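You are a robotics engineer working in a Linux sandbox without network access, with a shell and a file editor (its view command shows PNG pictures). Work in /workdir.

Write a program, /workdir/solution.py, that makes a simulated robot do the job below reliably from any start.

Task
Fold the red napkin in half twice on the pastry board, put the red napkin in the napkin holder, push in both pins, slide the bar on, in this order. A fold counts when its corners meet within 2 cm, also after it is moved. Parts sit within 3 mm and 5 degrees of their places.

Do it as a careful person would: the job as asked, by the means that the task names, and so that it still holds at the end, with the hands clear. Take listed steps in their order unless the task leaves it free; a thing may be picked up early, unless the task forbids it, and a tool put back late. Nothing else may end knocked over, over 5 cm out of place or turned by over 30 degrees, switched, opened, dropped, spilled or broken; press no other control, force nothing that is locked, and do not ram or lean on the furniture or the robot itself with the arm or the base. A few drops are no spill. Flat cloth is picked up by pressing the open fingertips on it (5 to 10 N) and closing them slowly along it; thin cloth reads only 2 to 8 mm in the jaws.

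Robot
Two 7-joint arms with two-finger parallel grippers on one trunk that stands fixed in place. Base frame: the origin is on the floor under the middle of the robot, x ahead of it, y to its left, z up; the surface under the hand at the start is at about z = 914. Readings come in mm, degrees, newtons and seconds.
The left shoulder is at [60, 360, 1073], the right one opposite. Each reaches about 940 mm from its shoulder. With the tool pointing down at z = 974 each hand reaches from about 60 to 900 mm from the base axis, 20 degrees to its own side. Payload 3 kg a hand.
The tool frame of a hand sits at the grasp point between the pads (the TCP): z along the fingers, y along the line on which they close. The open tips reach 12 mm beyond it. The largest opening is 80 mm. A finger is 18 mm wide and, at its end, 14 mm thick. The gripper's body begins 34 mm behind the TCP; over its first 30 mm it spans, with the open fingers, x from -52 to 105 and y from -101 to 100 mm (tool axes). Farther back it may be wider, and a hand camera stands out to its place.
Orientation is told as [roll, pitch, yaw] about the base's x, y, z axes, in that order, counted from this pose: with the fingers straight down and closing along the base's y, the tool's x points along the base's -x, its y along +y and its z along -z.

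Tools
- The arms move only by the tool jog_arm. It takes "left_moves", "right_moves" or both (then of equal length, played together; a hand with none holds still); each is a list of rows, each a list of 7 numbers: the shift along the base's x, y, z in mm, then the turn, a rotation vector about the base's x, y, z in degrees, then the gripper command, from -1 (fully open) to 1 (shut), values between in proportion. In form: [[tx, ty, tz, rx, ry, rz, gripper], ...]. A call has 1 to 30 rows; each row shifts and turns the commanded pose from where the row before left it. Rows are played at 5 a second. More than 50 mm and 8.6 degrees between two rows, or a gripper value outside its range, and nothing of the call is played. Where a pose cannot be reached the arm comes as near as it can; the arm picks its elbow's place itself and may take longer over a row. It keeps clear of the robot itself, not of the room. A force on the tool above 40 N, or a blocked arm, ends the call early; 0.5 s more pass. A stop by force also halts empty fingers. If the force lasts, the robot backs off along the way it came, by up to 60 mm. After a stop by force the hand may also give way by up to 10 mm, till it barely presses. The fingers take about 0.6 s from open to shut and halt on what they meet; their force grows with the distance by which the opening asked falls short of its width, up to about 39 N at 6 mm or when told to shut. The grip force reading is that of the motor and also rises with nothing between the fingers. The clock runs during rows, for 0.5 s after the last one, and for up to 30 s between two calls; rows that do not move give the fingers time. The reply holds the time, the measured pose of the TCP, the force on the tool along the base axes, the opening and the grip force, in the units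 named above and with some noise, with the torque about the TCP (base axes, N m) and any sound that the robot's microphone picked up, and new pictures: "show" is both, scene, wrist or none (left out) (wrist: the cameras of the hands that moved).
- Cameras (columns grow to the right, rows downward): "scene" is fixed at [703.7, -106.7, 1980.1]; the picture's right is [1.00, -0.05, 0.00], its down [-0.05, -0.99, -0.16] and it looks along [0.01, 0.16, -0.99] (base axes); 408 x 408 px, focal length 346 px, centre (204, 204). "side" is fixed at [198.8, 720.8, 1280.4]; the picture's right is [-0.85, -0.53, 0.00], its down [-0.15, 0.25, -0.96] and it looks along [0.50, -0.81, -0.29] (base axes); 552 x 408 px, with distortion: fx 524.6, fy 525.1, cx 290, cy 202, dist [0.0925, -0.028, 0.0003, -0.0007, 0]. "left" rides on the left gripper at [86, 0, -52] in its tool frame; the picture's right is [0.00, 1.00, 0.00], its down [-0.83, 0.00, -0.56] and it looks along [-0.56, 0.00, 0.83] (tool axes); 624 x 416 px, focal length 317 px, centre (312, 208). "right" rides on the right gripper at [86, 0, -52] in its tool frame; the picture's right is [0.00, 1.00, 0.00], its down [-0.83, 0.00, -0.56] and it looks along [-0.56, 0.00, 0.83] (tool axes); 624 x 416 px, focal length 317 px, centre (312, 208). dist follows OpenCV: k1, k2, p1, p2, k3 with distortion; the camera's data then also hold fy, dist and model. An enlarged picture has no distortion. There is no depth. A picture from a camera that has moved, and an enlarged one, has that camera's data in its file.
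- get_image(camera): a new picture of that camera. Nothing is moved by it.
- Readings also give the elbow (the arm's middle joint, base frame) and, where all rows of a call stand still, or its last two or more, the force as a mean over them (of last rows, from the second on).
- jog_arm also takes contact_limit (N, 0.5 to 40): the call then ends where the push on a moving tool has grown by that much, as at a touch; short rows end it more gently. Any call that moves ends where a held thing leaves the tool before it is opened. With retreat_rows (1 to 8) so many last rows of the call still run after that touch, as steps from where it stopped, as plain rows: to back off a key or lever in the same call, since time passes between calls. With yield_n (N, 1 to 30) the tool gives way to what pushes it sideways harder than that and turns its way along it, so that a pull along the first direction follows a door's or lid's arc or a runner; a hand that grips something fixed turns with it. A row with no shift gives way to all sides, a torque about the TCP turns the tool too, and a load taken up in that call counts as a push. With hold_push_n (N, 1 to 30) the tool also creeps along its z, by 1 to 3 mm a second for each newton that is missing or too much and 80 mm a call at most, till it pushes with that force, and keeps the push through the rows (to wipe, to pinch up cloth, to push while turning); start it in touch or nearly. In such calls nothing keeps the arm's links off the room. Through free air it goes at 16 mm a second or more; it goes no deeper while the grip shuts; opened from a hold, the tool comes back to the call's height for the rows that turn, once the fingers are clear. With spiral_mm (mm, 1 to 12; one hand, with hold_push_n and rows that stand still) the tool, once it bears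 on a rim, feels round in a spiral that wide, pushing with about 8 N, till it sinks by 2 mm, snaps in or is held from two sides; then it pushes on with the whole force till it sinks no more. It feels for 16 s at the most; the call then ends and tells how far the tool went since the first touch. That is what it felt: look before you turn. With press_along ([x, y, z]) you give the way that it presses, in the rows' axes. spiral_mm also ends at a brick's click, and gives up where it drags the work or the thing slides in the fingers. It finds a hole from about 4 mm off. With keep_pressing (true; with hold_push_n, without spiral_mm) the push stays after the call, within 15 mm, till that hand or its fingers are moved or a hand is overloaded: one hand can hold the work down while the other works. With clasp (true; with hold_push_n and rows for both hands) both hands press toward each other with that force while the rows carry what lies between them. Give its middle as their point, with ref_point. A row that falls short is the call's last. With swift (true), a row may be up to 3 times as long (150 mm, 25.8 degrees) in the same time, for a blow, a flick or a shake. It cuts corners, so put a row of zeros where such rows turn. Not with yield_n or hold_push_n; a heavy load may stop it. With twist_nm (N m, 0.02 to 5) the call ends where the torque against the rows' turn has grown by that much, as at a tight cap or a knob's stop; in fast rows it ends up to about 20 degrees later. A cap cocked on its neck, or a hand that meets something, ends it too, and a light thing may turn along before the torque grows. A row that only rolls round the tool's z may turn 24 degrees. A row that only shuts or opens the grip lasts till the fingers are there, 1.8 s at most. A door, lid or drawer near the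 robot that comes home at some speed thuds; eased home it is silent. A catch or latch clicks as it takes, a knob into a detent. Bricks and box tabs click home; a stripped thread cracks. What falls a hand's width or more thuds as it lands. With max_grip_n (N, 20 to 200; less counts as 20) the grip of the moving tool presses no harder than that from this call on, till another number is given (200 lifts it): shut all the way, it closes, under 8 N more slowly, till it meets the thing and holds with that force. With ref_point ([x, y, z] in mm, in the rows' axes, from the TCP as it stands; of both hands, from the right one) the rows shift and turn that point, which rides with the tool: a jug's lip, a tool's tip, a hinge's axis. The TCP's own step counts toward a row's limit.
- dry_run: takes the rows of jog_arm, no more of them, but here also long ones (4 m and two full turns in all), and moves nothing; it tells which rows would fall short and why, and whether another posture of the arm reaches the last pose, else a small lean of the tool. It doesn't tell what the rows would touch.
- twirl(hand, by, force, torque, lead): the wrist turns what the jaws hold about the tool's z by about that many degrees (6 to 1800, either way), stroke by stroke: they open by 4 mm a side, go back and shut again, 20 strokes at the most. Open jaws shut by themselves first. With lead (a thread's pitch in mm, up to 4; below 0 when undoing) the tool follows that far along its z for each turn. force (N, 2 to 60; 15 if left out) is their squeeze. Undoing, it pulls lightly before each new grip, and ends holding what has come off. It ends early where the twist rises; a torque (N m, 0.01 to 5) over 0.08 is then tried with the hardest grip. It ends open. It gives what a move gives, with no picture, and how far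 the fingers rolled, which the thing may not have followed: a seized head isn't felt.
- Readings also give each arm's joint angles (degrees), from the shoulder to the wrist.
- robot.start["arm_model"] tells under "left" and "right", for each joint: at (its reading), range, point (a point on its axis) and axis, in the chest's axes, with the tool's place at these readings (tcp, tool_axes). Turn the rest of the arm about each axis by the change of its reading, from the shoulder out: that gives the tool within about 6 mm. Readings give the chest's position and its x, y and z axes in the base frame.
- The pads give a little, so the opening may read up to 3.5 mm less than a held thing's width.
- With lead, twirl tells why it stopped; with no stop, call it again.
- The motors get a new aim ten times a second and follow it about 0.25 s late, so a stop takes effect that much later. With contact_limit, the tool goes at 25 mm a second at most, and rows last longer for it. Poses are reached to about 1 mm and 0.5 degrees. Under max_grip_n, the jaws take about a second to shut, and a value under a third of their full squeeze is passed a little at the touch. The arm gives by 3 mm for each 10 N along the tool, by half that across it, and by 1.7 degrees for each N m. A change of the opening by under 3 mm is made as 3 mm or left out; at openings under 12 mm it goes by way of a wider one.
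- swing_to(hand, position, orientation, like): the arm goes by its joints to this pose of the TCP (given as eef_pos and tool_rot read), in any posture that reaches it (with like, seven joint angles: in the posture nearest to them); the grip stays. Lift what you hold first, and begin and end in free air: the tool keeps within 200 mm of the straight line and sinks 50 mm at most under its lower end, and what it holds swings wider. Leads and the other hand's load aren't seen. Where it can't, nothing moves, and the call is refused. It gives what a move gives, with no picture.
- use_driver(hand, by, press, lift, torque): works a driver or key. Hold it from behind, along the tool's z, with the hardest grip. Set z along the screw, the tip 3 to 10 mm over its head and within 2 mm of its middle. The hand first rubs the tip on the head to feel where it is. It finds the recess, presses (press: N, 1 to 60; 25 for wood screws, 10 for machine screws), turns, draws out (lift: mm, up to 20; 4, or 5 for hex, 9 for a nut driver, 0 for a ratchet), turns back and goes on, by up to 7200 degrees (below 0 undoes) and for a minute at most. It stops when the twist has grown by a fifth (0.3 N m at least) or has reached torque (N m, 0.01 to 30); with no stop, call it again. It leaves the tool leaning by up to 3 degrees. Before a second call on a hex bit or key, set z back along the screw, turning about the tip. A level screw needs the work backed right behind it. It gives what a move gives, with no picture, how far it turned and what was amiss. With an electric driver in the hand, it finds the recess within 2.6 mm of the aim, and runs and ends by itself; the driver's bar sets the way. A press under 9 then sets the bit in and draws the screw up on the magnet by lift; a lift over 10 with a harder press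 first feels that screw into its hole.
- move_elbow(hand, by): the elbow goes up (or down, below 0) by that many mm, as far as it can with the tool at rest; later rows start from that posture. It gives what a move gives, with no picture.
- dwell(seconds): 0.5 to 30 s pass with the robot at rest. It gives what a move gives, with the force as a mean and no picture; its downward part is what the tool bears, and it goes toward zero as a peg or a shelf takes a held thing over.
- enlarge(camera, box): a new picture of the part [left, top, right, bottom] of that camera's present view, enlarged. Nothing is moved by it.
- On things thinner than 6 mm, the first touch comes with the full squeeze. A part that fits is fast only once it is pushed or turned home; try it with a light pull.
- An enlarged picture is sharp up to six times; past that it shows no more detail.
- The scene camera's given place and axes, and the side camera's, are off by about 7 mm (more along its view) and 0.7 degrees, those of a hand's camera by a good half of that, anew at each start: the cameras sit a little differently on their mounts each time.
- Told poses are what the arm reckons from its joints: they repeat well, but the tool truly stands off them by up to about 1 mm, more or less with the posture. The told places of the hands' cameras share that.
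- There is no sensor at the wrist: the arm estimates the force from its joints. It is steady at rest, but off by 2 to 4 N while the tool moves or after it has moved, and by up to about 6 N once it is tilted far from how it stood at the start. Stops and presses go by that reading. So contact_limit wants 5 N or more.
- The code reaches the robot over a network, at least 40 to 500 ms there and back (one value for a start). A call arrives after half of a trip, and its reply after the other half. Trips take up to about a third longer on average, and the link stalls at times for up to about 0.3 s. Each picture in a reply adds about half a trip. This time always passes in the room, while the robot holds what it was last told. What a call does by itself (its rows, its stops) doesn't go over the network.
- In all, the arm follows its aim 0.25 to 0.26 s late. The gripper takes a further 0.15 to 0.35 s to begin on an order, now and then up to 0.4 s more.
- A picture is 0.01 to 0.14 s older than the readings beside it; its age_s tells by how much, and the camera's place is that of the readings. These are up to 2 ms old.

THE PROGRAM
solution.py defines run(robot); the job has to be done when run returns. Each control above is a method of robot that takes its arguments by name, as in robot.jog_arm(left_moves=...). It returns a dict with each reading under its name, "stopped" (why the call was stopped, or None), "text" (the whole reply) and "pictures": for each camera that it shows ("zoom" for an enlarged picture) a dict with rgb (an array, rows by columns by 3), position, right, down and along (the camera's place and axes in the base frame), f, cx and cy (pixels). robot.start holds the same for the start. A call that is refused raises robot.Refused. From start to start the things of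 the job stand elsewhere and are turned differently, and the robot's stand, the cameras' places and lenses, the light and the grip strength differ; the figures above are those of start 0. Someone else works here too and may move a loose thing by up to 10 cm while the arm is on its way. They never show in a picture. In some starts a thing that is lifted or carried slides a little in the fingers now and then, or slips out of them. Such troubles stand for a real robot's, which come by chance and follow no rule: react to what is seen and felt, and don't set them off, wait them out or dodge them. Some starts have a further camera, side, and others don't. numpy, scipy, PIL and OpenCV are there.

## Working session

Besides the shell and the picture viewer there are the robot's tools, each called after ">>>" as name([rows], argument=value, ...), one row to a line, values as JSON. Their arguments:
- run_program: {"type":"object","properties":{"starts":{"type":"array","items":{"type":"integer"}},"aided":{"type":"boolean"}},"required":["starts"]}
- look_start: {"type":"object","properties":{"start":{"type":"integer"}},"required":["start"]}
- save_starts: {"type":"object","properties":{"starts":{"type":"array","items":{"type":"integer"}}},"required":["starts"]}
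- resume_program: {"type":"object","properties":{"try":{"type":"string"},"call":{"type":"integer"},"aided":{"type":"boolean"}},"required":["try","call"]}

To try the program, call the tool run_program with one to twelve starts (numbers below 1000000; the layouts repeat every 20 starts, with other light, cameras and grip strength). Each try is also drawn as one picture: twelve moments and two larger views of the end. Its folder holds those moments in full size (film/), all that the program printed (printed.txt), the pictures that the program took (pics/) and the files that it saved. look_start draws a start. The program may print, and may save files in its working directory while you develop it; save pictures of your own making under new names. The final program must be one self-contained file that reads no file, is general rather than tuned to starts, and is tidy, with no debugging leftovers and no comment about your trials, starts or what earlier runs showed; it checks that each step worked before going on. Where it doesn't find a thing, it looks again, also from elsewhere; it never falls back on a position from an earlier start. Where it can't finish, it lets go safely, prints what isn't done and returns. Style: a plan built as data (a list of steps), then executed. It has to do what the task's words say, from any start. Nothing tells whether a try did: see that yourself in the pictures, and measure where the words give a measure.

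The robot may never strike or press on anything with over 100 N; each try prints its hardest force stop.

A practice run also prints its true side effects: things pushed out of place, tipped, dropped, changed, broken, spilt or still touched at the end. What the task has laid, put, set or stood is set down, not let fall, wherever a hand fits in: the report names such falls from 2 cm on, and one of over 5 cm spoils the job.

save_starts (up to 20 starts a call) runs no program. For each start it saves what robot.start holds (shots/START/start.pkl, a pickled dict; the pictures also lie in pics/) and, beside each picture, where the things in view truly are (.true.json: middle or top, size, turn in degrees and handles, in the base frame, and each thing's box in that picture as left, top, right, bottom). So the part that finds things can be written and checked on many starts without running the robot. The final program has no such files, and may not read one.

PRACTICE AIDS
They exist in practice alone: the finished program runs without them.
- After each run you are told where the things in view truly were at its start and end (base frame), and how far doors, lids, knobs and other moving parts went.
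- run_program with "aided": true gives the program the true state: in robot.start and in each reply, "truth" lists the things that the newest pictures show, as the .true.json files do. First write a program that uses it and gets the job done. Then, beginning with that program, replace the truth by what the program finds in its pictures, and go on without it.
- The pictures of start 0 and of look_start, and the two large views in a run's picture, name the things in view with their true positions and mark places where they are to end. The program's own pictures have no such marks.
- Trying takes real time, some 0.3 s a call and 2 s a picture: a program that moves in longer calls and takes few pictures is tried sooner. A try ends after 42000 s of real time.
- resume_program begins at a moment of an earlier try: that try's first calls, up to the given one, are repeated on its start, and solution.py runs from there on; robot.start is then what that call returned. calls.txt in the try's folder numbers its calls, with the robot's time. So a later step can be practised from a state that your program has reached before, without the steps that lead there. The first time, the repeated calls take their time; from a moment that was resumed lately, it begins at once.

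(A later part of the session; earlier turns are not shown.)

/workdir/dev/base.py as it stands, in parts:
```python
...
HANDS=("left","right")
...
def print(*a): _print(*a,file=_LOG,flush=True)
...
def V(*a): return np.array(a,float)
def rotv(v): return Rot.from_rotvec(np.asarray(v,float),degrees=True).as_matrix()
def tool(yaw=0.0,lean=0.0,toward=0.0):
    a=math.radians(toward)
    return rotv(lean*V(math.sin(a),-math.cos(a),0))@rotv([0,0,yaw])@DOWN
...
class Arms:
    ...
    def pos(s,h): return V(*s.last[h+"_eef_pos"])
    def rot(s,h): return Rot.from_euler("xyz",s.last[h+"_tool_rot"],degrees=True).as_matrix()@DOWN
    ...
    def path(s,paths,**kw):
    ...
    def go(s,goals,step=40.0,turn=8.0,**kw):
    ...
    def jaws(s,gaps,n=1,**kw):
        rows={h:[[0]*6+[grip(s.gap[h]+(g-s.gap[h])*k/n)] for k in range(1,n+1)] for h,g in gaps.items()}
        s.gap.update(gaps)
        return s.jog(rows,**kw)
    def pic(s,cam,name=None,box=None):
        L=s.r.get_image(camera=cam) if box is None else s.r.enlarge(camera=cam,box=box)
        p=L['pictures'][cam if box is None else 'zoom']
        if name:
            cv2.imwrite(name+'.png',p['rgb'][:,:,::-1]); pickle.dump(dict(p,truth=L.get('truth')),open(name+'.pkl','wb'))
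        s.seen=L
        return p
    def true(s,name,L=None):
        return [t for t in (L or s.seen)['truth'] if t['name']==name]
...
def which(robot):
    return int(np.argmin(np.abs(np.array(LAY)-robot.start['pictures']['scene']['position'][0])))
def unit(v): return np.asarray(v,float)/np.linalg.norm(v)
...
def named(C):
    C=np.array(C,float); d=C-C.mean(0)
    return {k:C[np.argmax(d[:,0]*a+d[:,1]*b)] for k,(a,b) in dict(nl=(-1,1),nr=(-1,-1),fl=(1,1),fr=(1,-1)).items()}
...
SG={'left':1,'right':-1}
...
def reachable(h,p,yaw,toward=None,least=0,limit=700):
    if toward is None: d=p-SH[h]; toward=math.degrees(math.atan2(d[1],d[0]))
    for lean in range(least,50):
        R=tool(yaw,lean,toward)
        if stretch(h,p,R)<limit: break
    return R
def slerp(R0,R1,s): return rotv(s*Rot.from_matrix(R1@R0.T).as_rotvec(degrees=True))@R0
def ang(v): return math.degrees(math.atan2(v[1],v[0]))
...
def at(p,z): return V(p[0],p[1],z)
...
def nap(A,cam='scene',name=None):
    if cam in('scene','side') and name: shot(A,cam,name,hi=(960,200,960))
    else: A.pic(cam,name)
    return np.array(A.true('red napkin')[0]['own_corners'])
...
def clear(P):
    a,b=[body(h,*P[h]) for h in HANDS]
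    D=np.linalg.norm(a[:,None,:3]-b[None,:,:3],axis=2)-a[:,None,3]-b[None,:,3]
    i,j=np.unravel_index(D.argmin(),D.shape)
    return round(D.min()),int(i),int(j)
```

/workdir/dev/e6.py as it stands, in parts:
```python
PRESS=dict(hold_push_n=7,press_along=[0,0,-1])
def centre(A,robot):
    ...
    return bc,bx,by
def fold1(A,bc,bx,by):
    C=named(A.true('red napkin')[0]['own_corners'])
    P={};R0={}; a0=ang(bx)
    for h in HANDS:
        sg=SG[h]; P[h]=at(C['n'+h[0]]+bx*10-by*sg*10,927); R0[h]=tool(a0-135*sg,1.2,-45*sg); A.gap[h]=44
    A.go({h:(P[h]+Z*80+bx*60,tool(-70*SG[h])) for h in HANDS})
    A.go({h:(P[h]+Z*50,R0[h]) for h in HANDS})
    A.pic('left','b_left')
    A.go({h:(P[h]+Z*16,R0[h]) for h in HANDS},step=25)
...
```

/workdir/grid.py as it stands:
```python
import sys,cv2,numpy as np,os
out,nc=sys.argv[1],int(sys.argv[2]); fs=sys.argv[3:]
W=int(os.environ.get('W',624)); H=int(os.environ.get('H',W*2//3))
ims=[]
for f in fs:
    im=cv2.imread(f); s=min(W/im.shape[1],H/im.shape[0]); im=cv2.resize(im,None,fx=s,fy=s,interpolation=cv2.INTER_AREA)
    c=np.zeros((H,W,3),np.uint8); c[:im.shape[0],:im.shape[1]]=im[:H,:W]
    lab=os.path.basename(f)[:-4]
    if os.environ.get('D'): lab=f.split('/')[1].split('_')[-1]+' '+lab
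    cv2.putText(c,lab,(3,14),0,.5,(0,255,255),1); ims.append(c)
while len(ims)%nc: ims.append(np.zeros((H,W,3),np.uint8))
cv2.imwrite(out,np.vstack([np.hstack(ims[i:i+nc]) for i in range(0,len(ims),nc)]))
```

View /workdir/v/g.png

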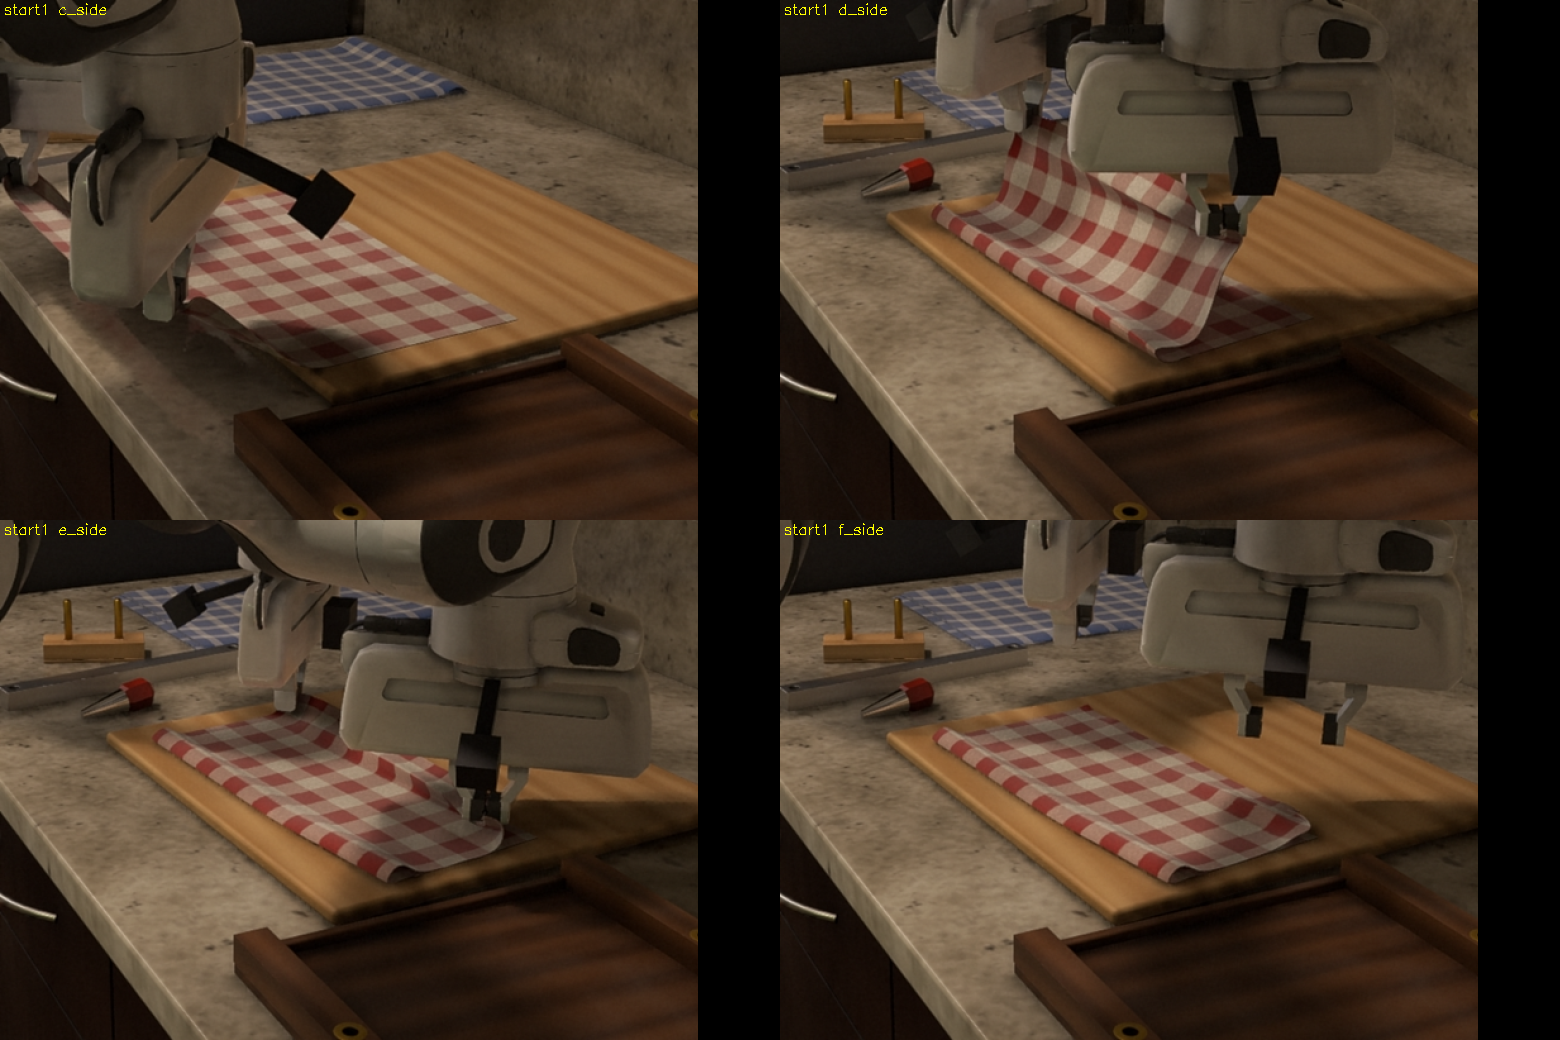

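```bash
cd /workdir && python3 - <<'E'
s=open('dev/e6.py').read()
open('dev/centre.py','w').write(s[:s.index('def fold1')])
E
cat > dev/e8.py <<'E'
def line(A,way,R1,step=16):
    """way: {h:[points]}; orientation slerps along the way"""
    paths={}
    h0=list(way)[0]; P0=[A.pos(h0)]+list(way[h0]); ns=[max(1,math.ceil(np.linalg.norm(b-a)/step)) for a,b in zip(P0,P0[1:])]
    for h in way:
        P=[A.pos(h)]+list(way[h]); pts=[a+(b-a)*k/n for a,b,n in zip(P,P[1:],ns) for k in range(1,n+1)]
        paths[h]=[(p,slerp(A.rot(h),R1[h],(k+1)/len(pts))) for k,p in enumerate(pts)]
    return A.path(paths)
def edge(l,r):
    w=unit(at(l-r,0)); return at((l+r)/2,938),np.cross(w,Z),w
def fold1(A,bc,bx,by,slope,op):
    C=named(A.true('red napkin')[0]['own_corners'])
    P={};R0={}; a0=ang(bx)
    for h in HANDS:
        sg=SG[h]; P[h]=at(C['n'+h[0]]+bx*10-by*sg*10,927); R0[h]=tool(a0-135*sg,1.2,-45*sg); A.gap[h]=44
    A.go({h:(P[h]+Z*80+bx*60,tool(-70*SG[h])) for h in HANDS})
    A.go({h:(P[h]+Z*50,R0[h]) for h in HANDS})
    A.pic('left','b_left'); A.pic('right','b_right')
    A.go({h:(P[h]+Z*16,R0[h]) for h in HANDS},step=25)
    A.jaws({h:44 for h in HANDS},n=5,**PRESS)
    A.go({h:(A.pos(h)-by*SG[h]*7,None) for h in HANDS},step=3,**PRESS)
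    for h in HANDS: A.gap[h]=0
    A.jaws({h:0 for h in HANDS},n=2)
    half=np.linalg.norm(A.pos('left')-A.pos('right'))/2-2
    A.go({h:(A.pos(h)+Z*15-by*SG[h]*2,None) for h in HANDS},step=10)
    far=bc+bx*(-175+185)
    if far[0]<750: far=far+bx*(750-far[0])
    A.go({h:(at(far-bx*260+by*SG[h]*half,995),None) for h in HANDS},step=18)
    O=nap(A,'side','c_side'); m,u,w=edge(O[3],O[2])
    line(A,{h:[m-u*d+w*SG[h]*half+Z*(10+slope*(d-19)) for d in(140,70)] for h in HANDS},{h:reachable(h,m+w*SG[h]*half,ang(u)-55*SG[h]) for h in HANDS})
    A.pic('left','d_left');A.pic('right','d_right'); O=nap(A,'side','d_side'); m,u,w=edge(O[3],O[2]); G={}
    for h in HANDS:
        q=m-u*19+w*SG[h]*half+Z*10; G[h]=(q,reachable(h,q,ang(u)-45*SG[h],ang(u)-45*SG[h]))
    A.go(G,step=12)
    nap(A,'side','e_side')
    A.jaws({h:op for h in HANDS})
    A.go({h:(A.pos(h)+Z*60+u*8+w*SG[h]*8,None) for h in HANDS},step=20)
    A.pic('left','f_left');A.pic('right','f_right');O=nap(A,'side','f_side')
    print('RES1',O[0]-O[3],O[1]-O[2])
    return O
def turn(A,O,bc,bx,by,two):
    m,u,w=edge(O[3],O[2]); c=at(m-u*73,928); a0=ang(u); da=ang(by)-a0; g=at(bc,928)
    if two: P={'left':(c+w*105,tool(a0-90,10,a0-90)),'right':(c-w*55,tool(a0+90,0,a0-90))}; op=30
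    else: P={'left':(c,tool(a0-90,0,a0-90))}; op=80
    h=list(P)[-1]; end=g+rotv([0,0,da])@(P[h][0]-c)
    P[h]=(P[h][0],rotv([0,0,-da])@reachable(h,end+Z*13,a0+da-90*SG[h],a0+da-90))
    for h in P: A.gap[h]=op
    G={h:(p+Z*60,R) for h,(p,R) in P.items()}
    if not two: G['right']=(V(600,-260,1060),tool(90))
    A.go(G)
    A.go({h:(p+Z*19,R) for h,(p,R) in P.items()},step=25)
    kw=dict(hold_push_n=4,press_along=[0,0,-1])
    A.jaws({h:op for h in P},n=5,**kw)
    N=18; paths={h:[(at(c+(g-c)*min(1,k/N/.6)+rotv([0,0,da*k/N])@(p-c),A.pos(h)[2]),rotv([0,0,da*k/N])@R) for k in range(1,N+1)] for h,(p,R) in P.items()}
    if two: print([clear({h:paths[h][k] for h in HANDS})[0] for k in range(N)])
    A.path(paths,**kw)
    A.go({h:(A.pos(h)+Z*60,None) for h in P},step=30)
    O=nap(A,'side','g_side'); print('RES2',O[0]-O[3],O[1]-O[2],A.true('pastry board')[0])
    return O
def pinch(A,h,p,R,op,F):
    A.gap[h]=op
    A.go({h:(p+Z*50,R)})
    A.pic(h,'h_'+h)
    A.go({h:(p+Z*18,R)},step=25)
    A.jaws({h:op},n=6,hold_push_n=F,press_along=[0,0,-1])
    A.gap[h]=0
    A.jaws({h:0},n=2)
def fold2(A,O,bc,bx,by):
    u=unit(at(O[2]-O[3],0)); w=np.cross(Z,u); a0=ang(u)
    nl=(O[0]+O[3])/2; nr=O[3]-w*146
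    A.go({'left':(at(nl+w*20,1010),tool(-100)),'right':(at(nr-w*100,1010),tool(135))})
    p=at(nl+u*11-w*11,928)
    pinch(A,'left',p,tool(a0-135,2.5,a0-45),46,7)
    A.go({'left':(at(p,956),tool(a0-100,20,a0-100))},step=10)
    O1=nap(A,'side','i_side'); print('RES3',A.last['left_finger_gap'],(O1[0]-A.pos('left')).round(),(O1[3]-A.pos('left')).round())
    p=at(nr+u*11+w*11,928)
    pinch(A,'right',p,tool(a0+135,2.5,a0+45),46,7)
    A.go({'right':(at(p+w*6,956),tool(a0+100,20,a0+100)),'left':(A.pos('left')-w*6,None)},step=10)
    half=np.linalg.norm(A.pos('left')-A.pos('right'))/2
    far=bc+bx*(-175+165)
    if far[0]<750: far=far+bx*(750-far[0])
    A.go({h:(at(far-bx*260+by*SG[h]*half,995),None) for h in HANDS},step=18)
    O=nap(A,'side','j_side'); m=at((O[1]+O[2])/2-by*73,938); u=bx; w=by; a0=ang(u)
    line(A,{h:[m-u*d+w*SG[h]*half+Z*(16+.75*(d-19)) for d in(140,70)] for h in HANDS},{h:tool(a0-68*SG[h],20,a0-68*SG[h]) for h in HANDS})
    A.pic('left','k_left');A.pic('right','k_right'); O=nap(A,'side','k_side'); m=at((O[1]+O[2])/2-by*73,938)
    A.go({h:(m-u*19+w*SG[h]*half+Z*18,tool(a0-62*SG[h],20,a0-62*SG[h])) for h in HANDS},step=12); nap(A,'side','l_side')
    A.jaws({h:44 for h in HANDS})
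    A.go({h:(A.pos(h)+Z*60+u*8+w*SG[h]*16,None) for h in HANDS},step=20)
    A.pic('left','m_left');A.pic('right','m_right'); O=nap(A,'side','m_side')
    print('RES4',(O-O.mean(0)).round().tolist())
def run(robot):
    A=Arms(robot); A.cams=robot.start['pictures']; s=which(robot); print('start',s,time.time())
    slope,op,two={0:(.8,44,0),1:(.6,44,1),17:(.8,64,1),4:(.6,64,0)}[s]
    fr=centre(A,robot)
    O=fold1(A,*fr,slope,op)
    O=turn(A,O,*fr,two)
    fold2(A,O,*fr)
    print(time.time())
E
cat dev/base.py dev/centre.py dev/e8.py > solution.py
```

```text
(no output)
```

>>> run_program(starts=[0,1,4,17], aided=true)

```text
start 0: the program ran to its end; ended at 94 s after 61 calls; force stops 1, the hardest at 40 N; side effects: none; picture: runs/010_start0/film.png
truly, at the start (base frame, mm): red napkin middle [755.0, 17.0, 927.0], its own corners [[606.0, 157.0, 915.0], [612.0, -124.0, 915.0], [905.0, -128.0, 927.0], [900.0, 166.0, 927.0]], 97% lying open; pastry board top [809.0, 14.0, 926.0], turned -89.0 degrees; napkin holder top [690.0, -300.0, 922.0], turned 0.0 degrees; weight bar middle [666.0, 314.0, 923.0], turned -3.0 degrees; brass pin middle [647.0, 370.0, 946.0], turned -92.0 degrees; brass pin middle [697.0, 368.0, 946.0], turned -92.0 degrees; bottle stopper middle [661.0, 253.0, 924.0], turned -174.0 degrees; pin block middle [672.0, 369.0, 924.0], turned -2.0 degrees; napkin holder middle [690.0, -300.0, 927.0], turned 0.0 degrees
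truly, at the end (base frame, mm): red napkin middle [714.0, -30.0, 931.0], its own corners [[796.0, 38.0, 932.0], [762.0, 36.0, 940.0], [784.0, 48.0, 927.0], [655.0, -6.0, 944.0]], 26% lying open; pastry board top [813.0, 14.0, 926.0], turned -89.0 degrees; napkin holder top [690.0, -300.0, 922.0], turned 0.0 degrees; weight bar middle [666.0, 314.0, 923.0], turned -3.0 degrees; brass pin middle [647.0, 370.0, 946.0], turned -92.0 degrees; brass pin middle [697.0, 368.0, 946.0], turned -92.0 degrees; pastry board middle [813.0, 14.0, 920.0], turned -89.0 degrees; napkin holder middle [690.0, -300.0, 927.0], turned 0.0 degrees; bottle stopper middle [661.0, 253.0, 924.0], turned -174.0 degrees; towel drawer middle [737.0, 172.0, 787.0], slid to 0.0 (shut 0.0, open 380.0); cutlery drawer middle [736.0, -255.0, 786.0], slid to 0.0 (shut 0.0, open 380.0); pin block middle [672.0, 369.0, 924.0], turned -2.0 degrees
truly, parts that move: towel drawer slides from 0 (shut) to 380 (open) mm: 0 at the start, 0 to 0 on the way, 0 at the end; cutlery drawer slides from 0 (shut) to 380 (open) mm: 0 at the start, 0 to 0 on the way, 0 at the end; wrap drawer slides from 0 (shut) to 380 (open) mm: 0 at the start, 0 to 0 on the way, 0 at the end

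start 1: the program crashed; ended at 42 s after 32 calls; force stops 0; side effects: none; picture: runs/010_start1/film.png
truly, at the start (base frame, mm): red napkin middle [717.0, -49.0, 925.0], its own corners [[574.0, 99.0, 915.0], [568.0, -184.0, 915.0], [860.0, -200.0, 927.0], [869.0, 93.0, 927.0]], 97% lying open; pastry board top [807.0, -32.0, 926.0], turned -87.0 degrees; napkin holder top [690.0, -350.0, 922.0], turned 0.0 degrees; weight bar middle [697.0, 271.0, 923.0], turned 7.0 degrees; brass pin middle [674.0, 372.0, 946.0], turned -110.0 degrees; brass pin middle [721.0, 354.0, 946.0], turned -110.0 degrees; bottle stopper middle [661.0, 204.0, 924.0], turned -174.0 degrees; pin block middle [697.0, 363.0, 924.0], turned -20.0 degrees; napkin holder middle [690.0, -350.0, 927.0], turned 0.0 degrees; pastry board middle [807.0, -32.0, 920.0], turned -87.0 degrees; cutlery drawer middle [736.0, -305.0, 786.0], slid to 0.0 (shut 0.0, open 380.0)
truly, at the end (base frame, mm): red napkin middle [769.0, -30.0, 928.0], its own corners [[806.0, 96.0, 939.0], [814.0, -156.0, 949.0], [852.0, -174.0, 927.0], [834.0, 123.0, 927.0]], 50% lying open; pastry board top [807.0, -32.0, 926.0], turned -87.0 degrees; napkin holder top [690.0, -350.0, 922.0], turned 0.0 degrees; weight bar middle [697.0, 271.0, 923.0], turned 7.0 degrees; brass pin middle [674.0, 372.0, 946.0], turned -110.0 degrees; brass pin middle [721.0, 354.0, 946.0], turned -110.0 degrees; pastry board middle [807.0, -32.0, 920.0], turned -87.0 degrees; bottle stopper middle [661.0, 204.0, 924.0], turned -174.0 degrees; towel drawer middle [737.0, 122.0, 787.0], slid to 0.0 (shut 0.0, open 380.0); napkin holder middle [690.0, -350.0, 927.0], turned 0.0 degrees; cutlery drawer middle [736.0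, -305.0, 786.0], slid to 0.0 (shut 0.0, open 380.0); pin block middle [697.0, 363.0, 924.0], turned -20.0 degrees; tea towel middle [960.0, 452.0, 917.0], its own corners [[793.0, 566.0, 915.0], [795.0, 561.0, 917.0], [802.0, 562.0, 918.0], [806.0, 562.0, 920.0]], 27% lying open; wrap drawer middle [740.0, 477.0, 789.0], slid to 0.0 (shut 0.0, open 380.0)
truly, parts that move: cutlery drawer slides from 0 (shut) to 380 (open) mm: 0 at the start, 0 to 0 on the way, 0 at the end; towel drawer slides from 0 (shut) to 380 (open) mm: 0 at the start, 0 to 0 on the way, 0 at the end; wrap drawer slides from 0 (shut) to 380 (open) mm: 0 at the start, 0 to 0 on the way, 0 at the end
Traceback (most recent call last):
  File "solution.py", line 227, in run
    O=turn(A,O,*fr,two)
  File "solution.py", line 187, in turn
    A.path(paths,**kw)
    ~~~~~~^^^^^^^^^^^^
  File "solution.py", line 38, in path
    L=s.jog({h:r[i:i+30] for h,r in rows.items()},**kw)
  File "solution.py", line 24, in jog
    s.last=s.r.jog_arm(**{h+"_moves":[[float(x) for x in r] for r in v] for h,v in rows.items()},**kw)
           ~~~~~~~~~~~^^^^^^^^^^^^^^^^^^^^^^^^^^^^^^^^^^^^^^^^^^^^^^^^^^^^^^^^^^^^^^^^^^^^^^^^^^^^^^^^
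Refused: row 1 steps farther than a row can; nothing moved

start 4: the program ran to its end; ended at 93 s after 61 calls; force stops 0; side effects: none; picture: runs/010_start4/film.png
truly, at the start (base frame, mm): red napkin middle [714.0, 8.0, 928.0], its own corners [[561.0, 148.0, 927.0], [568.0, -133.0, 927.0], [864.0, -136.0, 926.0], [859.0, 158.0, 927.0]], 98% lying open; pastry board top [716.0, 43.0, 926.0], turned -91.0 degrees; napkin holder top [690.0, -300.0, 922.0], turned 0.0 degrees; weight bar middle [689.0, 304.0, 923.0], turned 2.0 degrees; brass pin middle [613.0, 409.0, 946.0], turned -127.0 degrees; brass pin middle [654.0, 379.0, 946.0], turned -127.0 degrees; bottle stopper middle [661.0, 253.0, 924.0], turned -174.0 degrees; pin block middle [634.0, 394.0, 924.0], turned -37.0 degrees; napkin holder middle [690.0, -300.0, 927.0], turned 0.0 degrees; pastry board middle [716.0, 43.0, 920.0], turned -91.0 degrees
truly, at the end (base frame, mm): red napkin middle [665.0, 82.0, 931.0], its own corners [[770.0, 129.0, 928.0], [728.0, 143.0, 935.0], [790.0, 111.0, 927.0], [517.0, 150.0, 939.0]], 36% lying open; pastry board top [716.0, 43.0, 926.0], turned -91.0 degrees; napkin holder top [690.0, -300.0, 922.0], turned 0.0 degrees; weight bar middle [689.0, 304.0, 923.0], turned 2.0 degrees; brass pin middle [613.0, 409.0, 946.0], turned -127.0 degrees; brass pin middle [654.0, 379.0, 946.0], turned -127.0 degrees; pastry board middle [716.0, 43.0, 920.0], turned -91.0 degrees; bottle stopper middle [661.0, 253.0, 924.0], turned -174.0 degrees; towel drawer middle [737.0, 172.0, 787.0], slid to 0.0 (shut 0.0, open 380.0); napkin holder middle [690.0, -300.0, 927.0], turned 0.0 degrees; pin block middle [634.0, 394.0, 924.0], turned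 -37.0 degrees; cutlery drawer middle [736.0, -255.0, 786.0], slid to 0.0 (shut 0.0, open 380.0); tea towel middle [960.0, 501.0, 917.0], its own corners [[793.0, 615.0, 915.0], [795.0, 611.0, 917.0], [802.0, 612.0, 918.0], [807.0, 612.0, 920.0]], 27% lying open
truly, parts that move: towel drawer slides from 0 (shut) to 380 (open) mm: 0 at the start, 0 to 0 on the way, 0 at the end; cutlery drawer slides from 0 (shut) to 380 (open) mm: 0 at the start, 0 to 0 on the way, 0 at the end; wrap drawer slides from 0 (shut) to 380 (open) mm: 0 at the start, 0 to 0 on the way, 0 at the end

start 17: the program ran to its end; ended at 79 s after 61 calls; force stops 0; side effects: none; picture: runs/010_start17/film.png
truly, at the start (base frame, mm): red napkin middle [758.0, 42.0, 927.0], its own corners [[606.0, 182.0, 927.0], [612.0, -99.0, 927.0], [908.0, -103.0, 927.0], [904.0, 191.0, 927.0]], 98% lying open; pastry board top [742.0, 14.0, 926.0], turned -91.0 degrees; napkin holder top [690.0, -300.0, 922.0], turned 0.0 degrees; weight bar middle [728.0, 302.0, 923.0], turned 1.0 degrees; brass pin middle [608.0, 382.0, 946.0], turned -66.0 degrees; brass pin middle [654.0, 402.0, 946.0], turned -66.0 degrees; bottle stopper middle [661.0, 253.0, 924.0], turned -174.0 degrees; pin block middle [631.0, 392.0, 924.0], turned 24.0 degrees; napkin holder middle [690.0, -300.0, 927.0], turned 0.0 degrees; pastry board middle [742.0, 14.0, 920.0], turned -91.0 degrees
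truly, at the end (base frame, mm): red napkin middle [669.0, 50.0, 934.0], its own corners [[719.0, 112.0, 950.0], [730.0, 110.0, 935.0], [755.0, 88.0, 927.0], [725.0, 84.0, 947.0]], 27% lying open; pastry board top [755.0, -2.0, 926.0], turned -92.0 degrees; napkin holder top [690.0, -300.0, 922.0], turned 0.0 degrees; weight bar middle [728.0, 302.0, 923.0], turned 1.0 degrees; brass pin middle [608.0, 382.0, 946.0], turned -66.0 degrees; brass pin middle [654.0, 402.0, 946.0], turned -66.0 degrees; pastry board middle [755.0, -2.0, 920.0], turned -92.0 degrees; bottle stopper middle [661.0, 253.0, 924.0], turned -174.0 degrees; towel drawer middle [737.0, 172.0, 787.0], slid to 0.0 (shut 0.0, open 380.0); napkin holder middle [690.0, -300.0, 927.0], turned 0.0 degrees; cutlery drawer middle [736.0, -255.0, 786.0], slid to 0.0 (shut 0.0, open 380.0); pin block middle [631.0, 392.0, 924.0], turned 24.0 degrees
truly, parts that move: towel drawer slides from 0 (shut) to 380 (open) mm: 0 at the start, 0 to 0 on the way, 0 at the end; cutlery drawer slides from 0 (shut) to 380 (open) mm: 0 at the start, 0 to 0 on the way, 0 at the end; wrap drawer slides from 0 (shut) to 380 (open) mm: 0 at the start, 0 to 0 on the way, 0 at the end
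```

```bash
cd /workdir; for d in runs/010_*; do echo $d; grep -E "NAP [c-m]_|RES|>>" $d/log.txt | sed 's/\.0\b//g' | cut -c1-220; done; D=1 W=390 python3 grid.py v/g.png 4 $(for k in f g k m; do ls runs/010_start{0,1,4,17}/${k}_side.png; done)
```

```text
runs/010_start0
  NAP c_side [[556, 137, 982], [558, -115, 985], [820, -132, 927], [813, 163, 927]] 999 0.92
  NAP d_side [[744, 140, 975], [754, -109, 978], [825, -133, 927], [812, 163, 927]] 993 0.51
  NAP e_side [[795, 141, 935], [808, -110, 937], [856, -133, 927], [818, 163, 927]] 952 0.5
  NAP f_side [[803, 148, 943], [829, -105, 941], [855, -130, 927], [819, 165, 927]] 944 0.51
RES1 [-16. -17.  16.] [-26.  25.  14.]
  NAP g_side [[703, 118, 942], [926, 9, 942], [957, 13, 927], [700, 138, 927]] 942 0.51
RES2 [  3. -20.  15.] [-31.  -4.  15.] {'name': 'pastry board', 'top': [809, 14, 926], 'size': [350, 350], 'yaw': -89}
  NAP i_side [[707, 114, 961], [925, 10, 942], [956, 11, 927], [698, 137, 927]] 961 0.51
RES3 1.8 [0. 0. 8.] [ -9.  23. -26.]
   >> stops so far: 1, the hardest at 40 N
   >> stopped in row 1 (right hand): the force on the tool passed its limit at 40 N (the readings are from after the stop); the commanded pose is now the measured one
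   >> stops so far: 1, the hardest at 40 N
   >> stops so far: 1, the hardest at 40 N
  NAP j_side [[538, 61, 1003], [764, 31, 943], [795, 41, 927], [506, 61, 915]] 1018 0.45
   >> stops so far: 1, the hardest at 40 N
  NAP k_side [[710, 13, 1000], [756, 32, 943], [784, 47, 927], [621, -9, 937]] 1015 0.28
   >> stops so far: 1, the hardest at 40 N
  NAP l_side [[751, 19, 964], [761, 35, 940], [784, 48, 927], [653, -7, 946]] 979 0.24
   >> stops so far: 1, the hardest at 40 N
   >> stops so far: 1, the hardest at 40 N
  NAP m_side [[796, 38, 932], [762, 36, 940], [784, 48, 927], [655, -6, 944]] 953 0.26
RES4 [[47, 9, -4], [13, 7, 4], [35, 19, -9], [-94, -35, 8]]
runs/010_start1
  NAP c_side [[551, 83, 982], [564, -173, 983], [823, -177, 927], [805, 118, 927]] 993 0.92
  NAP d_side [[736, 92, 966], [752, -159, 967], [824, -177, 927], [805, 118, 927]] 978 0.51
  NAP e_side [[788, 96, 936], [804, -157, 935], [852, -176, 927], [832, 122, 927]] 947 0.5
  NAP f_side [[806, 96, 939], [814, -156, 949], [852, -174, 927], [834, 123, 927]] 949 0.5
RES1 [-28. -27.  12.] [-38.  18.  22.]
   >> right hand out of reach, approached as far as the arm can: row 6 (row 6: the arm would meet the other arm; short by 7 mm and 4 degrees)
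   >> left hand out of reach, approached as far as the arm can: row 1 (row 1: the arm would meet the other arm; short by 19 mm and 3 degrees)
   >> right hand out of reach, approached as far as the arm can: row 1 (row 1: the arm would meet the other arm; short by 12 mm and 3 degrees)
runs/010_start17
  NAP c_side [[494, 146, 983], [490, -111, 983], [749, -132, 927], [749, 163, 927]] 994 0.93
  NAP d_side [[680, 142, 976], [678, -112, 978], [752, -133, 927], [747, 163, 927]] 987 0.5
  NAP e_side [[730, 142, 934], [731, -112, 936], [762, -134, 927], [744, 162, 927]] 945 0.47
  NAP f_side [[748, 154, 934], [753, -113, 950], [763, -135, 927], [743, 161, 927]] 950 0.49
RES1 [ 5. -7.  7.] [-10.  22.  23.]
   >> the left wrist leant on something, up to 39 N
   >> hardest press of base, trunk or arm so far: 34 N
   >> stops so far: 1
   >> stopped in row 12 (left hand): the arm was blocked; the commanded pose is now the measured one
   >> left hand out of reach, approached as far as the arm can: row 1 (row 1: the arm would meet the other arm; short by 24 mm and 0 degrees)
   >> the right forearm leant on something, up to 11 N
   >> hardest press of base, trunk or arm so far: 34 N
   >> stops so far: 2
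   >> stopped in row 2 (right hand): the arm was blocked; the commanded pose is now the measured one
  NAP g_side [[681, 171, 934], [877, -15, 949], [896, -26, 927], [673, 171, 927]] 949 0.5
RES2 [8. 0. 7.] [-19.  11.  22.] {'name': 'pastry board', 'top': [742, 14, 926], 'size': [350, 350], 'yaw': -91}
   >> hardest press of base, trunk or arm so far: 34 N
   >> stops so far: 2
   >> hardest press of base, trunk or arm so far: 34 N
   >> stops so far: 2
   >> hardest press of base, trunk or arm so far: 34 N
   >> stops so far: 2
   >> hardest press of base, trunk or arm so far: 34 N
   >> stops so far: 2
   >> hardest press of base, trunk or arm so far: 34 N
   >> stops so far: 2
   >> hardest press of base, trunk or arm so far: 34 N
   >> stops so far: 2
  NAP i_side [[689, 166, 948], [874, 19, 943], [882, -11, 927], [674, 153, 947]] 962 0.5
RES3 2 [12. 10. -4.] [-3. -3. -5.]
   >> hardest press of base, trunk or arm so far: 34 N
   >> stops so far: 2
   >> hardest press of base, trunk or arm so far: 34 N
   >> stops so far: 2
   >> hardest press of base, trunk or arm so far: 34 N
   >> stops so far: 2
   >> hardest press of base, trunk or arm so far: 34 N
   >> stops so far: 2
   >> hardest press of base, trunk or arm so far: 34 N
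   >> stops so far: 2
   >> hardest press of base, trunk or arm so far: 34 N
   >> stops so far: 2
  NAP j_side [[502, 87, 991], [724, 113, 935], [751, 90, 927], [487, 74, 990]] 1001 0.46
   >> hardest press of base, trunk or arm so far: 34 N
   >> stops so far: 2
  NAP k_side [[661, 103, 987], [727, 112, 936], [751, 90, 927], [669, 83, 987]] 997 0.29
   >> hardest press of base, trunk or arm so far: 34 N
   >> stops so far: 2
  NAP l_side [[712, 101, 951], [732, 110, 935], [755, 87, 927], [723, 81, 951]] 973 0.26
   >> hardest press of base, trunk or arm so far: 34 N
   >> stops so far: 2
   >> hardest press of base, trunk or arm so far: 34 N
   >> stops so far: 2
  NAP m_side [[719, 112, 950], [730, 110, 935], [755, 88, 927], [725, 84, 947]] 972 0.27
RES4 [[-13, 14, 10], [-2, 12, -5], [23, -10, -13], [-7, -14, 7]]
runs/010_start4
  NAP c_side [[493, 174, 982], [489, -81, 988], [746, -105, 927], [751, 190, 927]] 993 0.92
  NAP d_side [[680, 171, 967], [676, -84, 973], [749, -106, 927], [750, 190, 927]] 978 0.53
  NAP e_side [[731, 169, 937], [730, -85, 941], [749, -107, 927], [763, 191, 927]] 948 0.49
  NAP f_side [[754, 166, 941], [738, -94, 937], [750, -107, 927], [763, 191, 927]] 942 0.5
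RES1 [ -9. -25.  14.] [-12.  13.  10.]
  NAP g_side [[595, 114, 941], [853, 96, 937], [867, 108, 927], [572, 123, 927]] 941 0.5
RES2 [23. -9. 14.] [-14. -12.  10.] {'name': 'pastry board', 'top': [716, 43, 926], 'size': [350, 350], 'yaw': -91}
  NAP i_side [[596, 118, 959], [847, 99, 937], [861, 109, 927], [570, 116, 927]] 959 0.49
RES3 1.7 [ 3. 10.  6.] [-23.   8. -26.]
  NAP j_side [[494, 112, 1001], [727, 144, 935], [790, 111, 927], [508, 153, 903]] 1001 0.49
  NAP k_side [[686, 121, 998], [728, 144, 935], [790, 111, 927], [504, 141, 910]] 998 0.39
  NAP l_side [[735, 119, 962], [728, 144, 935], [790, 111, 927], [519, 153, 939]] 962 0.35
  NAP m_side [[770, 129, 928], [728, 143, 935], [790, 111, 927], [517, 150, 939]] 957 0.36
RES4 [[69, -4, -4], [27, 10, 3], [89, -22, -5], [-184, 17, 7]]ls: cannot access 'runs/010_start1/g_side.png': No such file or directory
ls: cannot access 'runs/010_start1/k_side.png': No such file or directory
ls: cannot access 'runs/010_start1/m_side.png': No such file or directory
```

View /workdir/v/g.png

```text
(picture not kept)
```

```bash
cd /workdir; D=1 W=390 python3 grid.py v/g.png 4 $(for k in d_left d_right f_left f_right; do ls runs/010_start{0,1,4,17}/${k}.png; done); grep -A8 "^RES1" runs/010_start{0,4}/log.txt | cut -c25-200
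```

```text
RES1 [-16. -17.  16.] [-26.  25.  14.]
t=44.3 real=5.6 n=7 | l [765.7, 9.7, 988.9] [0.3, -13.0, -82.9] F[-2.2, 3.6, 0.4] gap 80.0 0.0 | r [600.9, -260.3, 1059.3] [0.2, -0.1, 89.9] F[-1.2, 0.0, -0.3] gap 43.9 0.1 
t=46.1 real=8.4 n=2 | l [764.4, 7.7, 946.7] [-0.2, -12.9, -83.3] F[-1.0, 0.7, 1.5] gap 80.0 0.1 
t=47.8 real=12.1 n=5 | l [764.6, 8.0, 943.4] [-0.2, -12.9, -83.3] F[-0.8, 1.2, 2.2] gap 80.0 0.0 
t=52.1 real=35.7 n=18 | l [808.6, 13.9, 942.0] [0.1, -13.4, 1.2] F[-0.6, 3.8, 5.1] gap 80.0 0.0 
t=53.2 real=8.8 n=2 | l [807.8, 13.9, 999.1] [0.0, -13.2, 1.1] F[-0.7, 3.1, 1.2] gap 80.0 0.1 
  NAP g_side [[703.0, 118.0, 942.0], [926.0, 9.0, 942.0], [957.0, 13.0, 927.0], [700.0, 138.0, 927.0]] 942.0 0.51
RES2 [  3. -20.  15.] [-31.  -4.  15.] {'name': 'pastry board', 'top': [809.0, 14.0, 926.0], 'size': [350.0, 350.0], 'yaw': -89.0}
t=57.4 real=8.8 n=13 | l [710.8, 146.7, 1009.6] [0.0, -0.2, -100.0] F[0.1, 3.1, 0.5] gap 80.0 0.0 | r [591.4, -84.5, 1009.6] [-0.1, 0.2, 134.9] F[-0.5, 0.6, -0.2] gap 43.9 0.1 

RES1 [ -9. -25.  14.] [-12.  13.  10.]
t=45.1 real=4.9 n=6 | l [684.4, 47.5, 988.0] [-0.2, -0.1, -92.4] F[1.7, 1.9, -0.3] gap 79.9 0.0 | r [600.7, -259.5, 1059.8] [0.1, 0.1, 89.8] F[2.0, -3.1, 1.3] gap 64.3 0.1 
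t=47.1 real=7.9 n=2 | l [682.6, 43.6, 947.1] [-0.1, -0.1, -92.8] F[0.3, 2.0, -2.0] gap 79.9 0.0 
t=49.0 real=12.2 n=5 | l [682.8, 44.0, 939.6] [0.1, -0.1, -92.8] F[0.4, 3.2, 4.0] gap 79.9 0.0 
t=53.4 real=37.9 n=18 | l [716.3, 42.3, 939.6] [0.1, 0.0, -1.2] F[2.4, 2.7, 6.5] gap 79.9 0.2 
t=54.7 real=10.2 n=2 | l [715.8, 42.8, 995.7] [0.1, 0.0, -1.2] F[2.9, 0.5, 0.1] gap 79.9 0.0 
  NAP g_side [[595.0, 114.0, 941.0], [853.0, 96.0, 937.0], [867.0, 108.0, 927.0], [572.0, 123.0, 927.0]] 941.0 0.5
RES2 [23. -9. 14.] [-14. -12.  10.] {'name': 'pastry board', 'top': [716.0, 43.0, 926.0], 'size': [350.0, 350.0], 'yaw': -91.0}
t=58.5 real=10.3 n=13 | l [584.6, 138.6, 1009.9] [-0.3, 0.1, -100.2] F[3.0, 3.2, -0.6] gap 79.9 0.0 | r [558.4, -123.3, 1010.3] [0.1, 0.2, 135.2] F[0.8, -1.1, 1.7] gap 64.3 0.0
```

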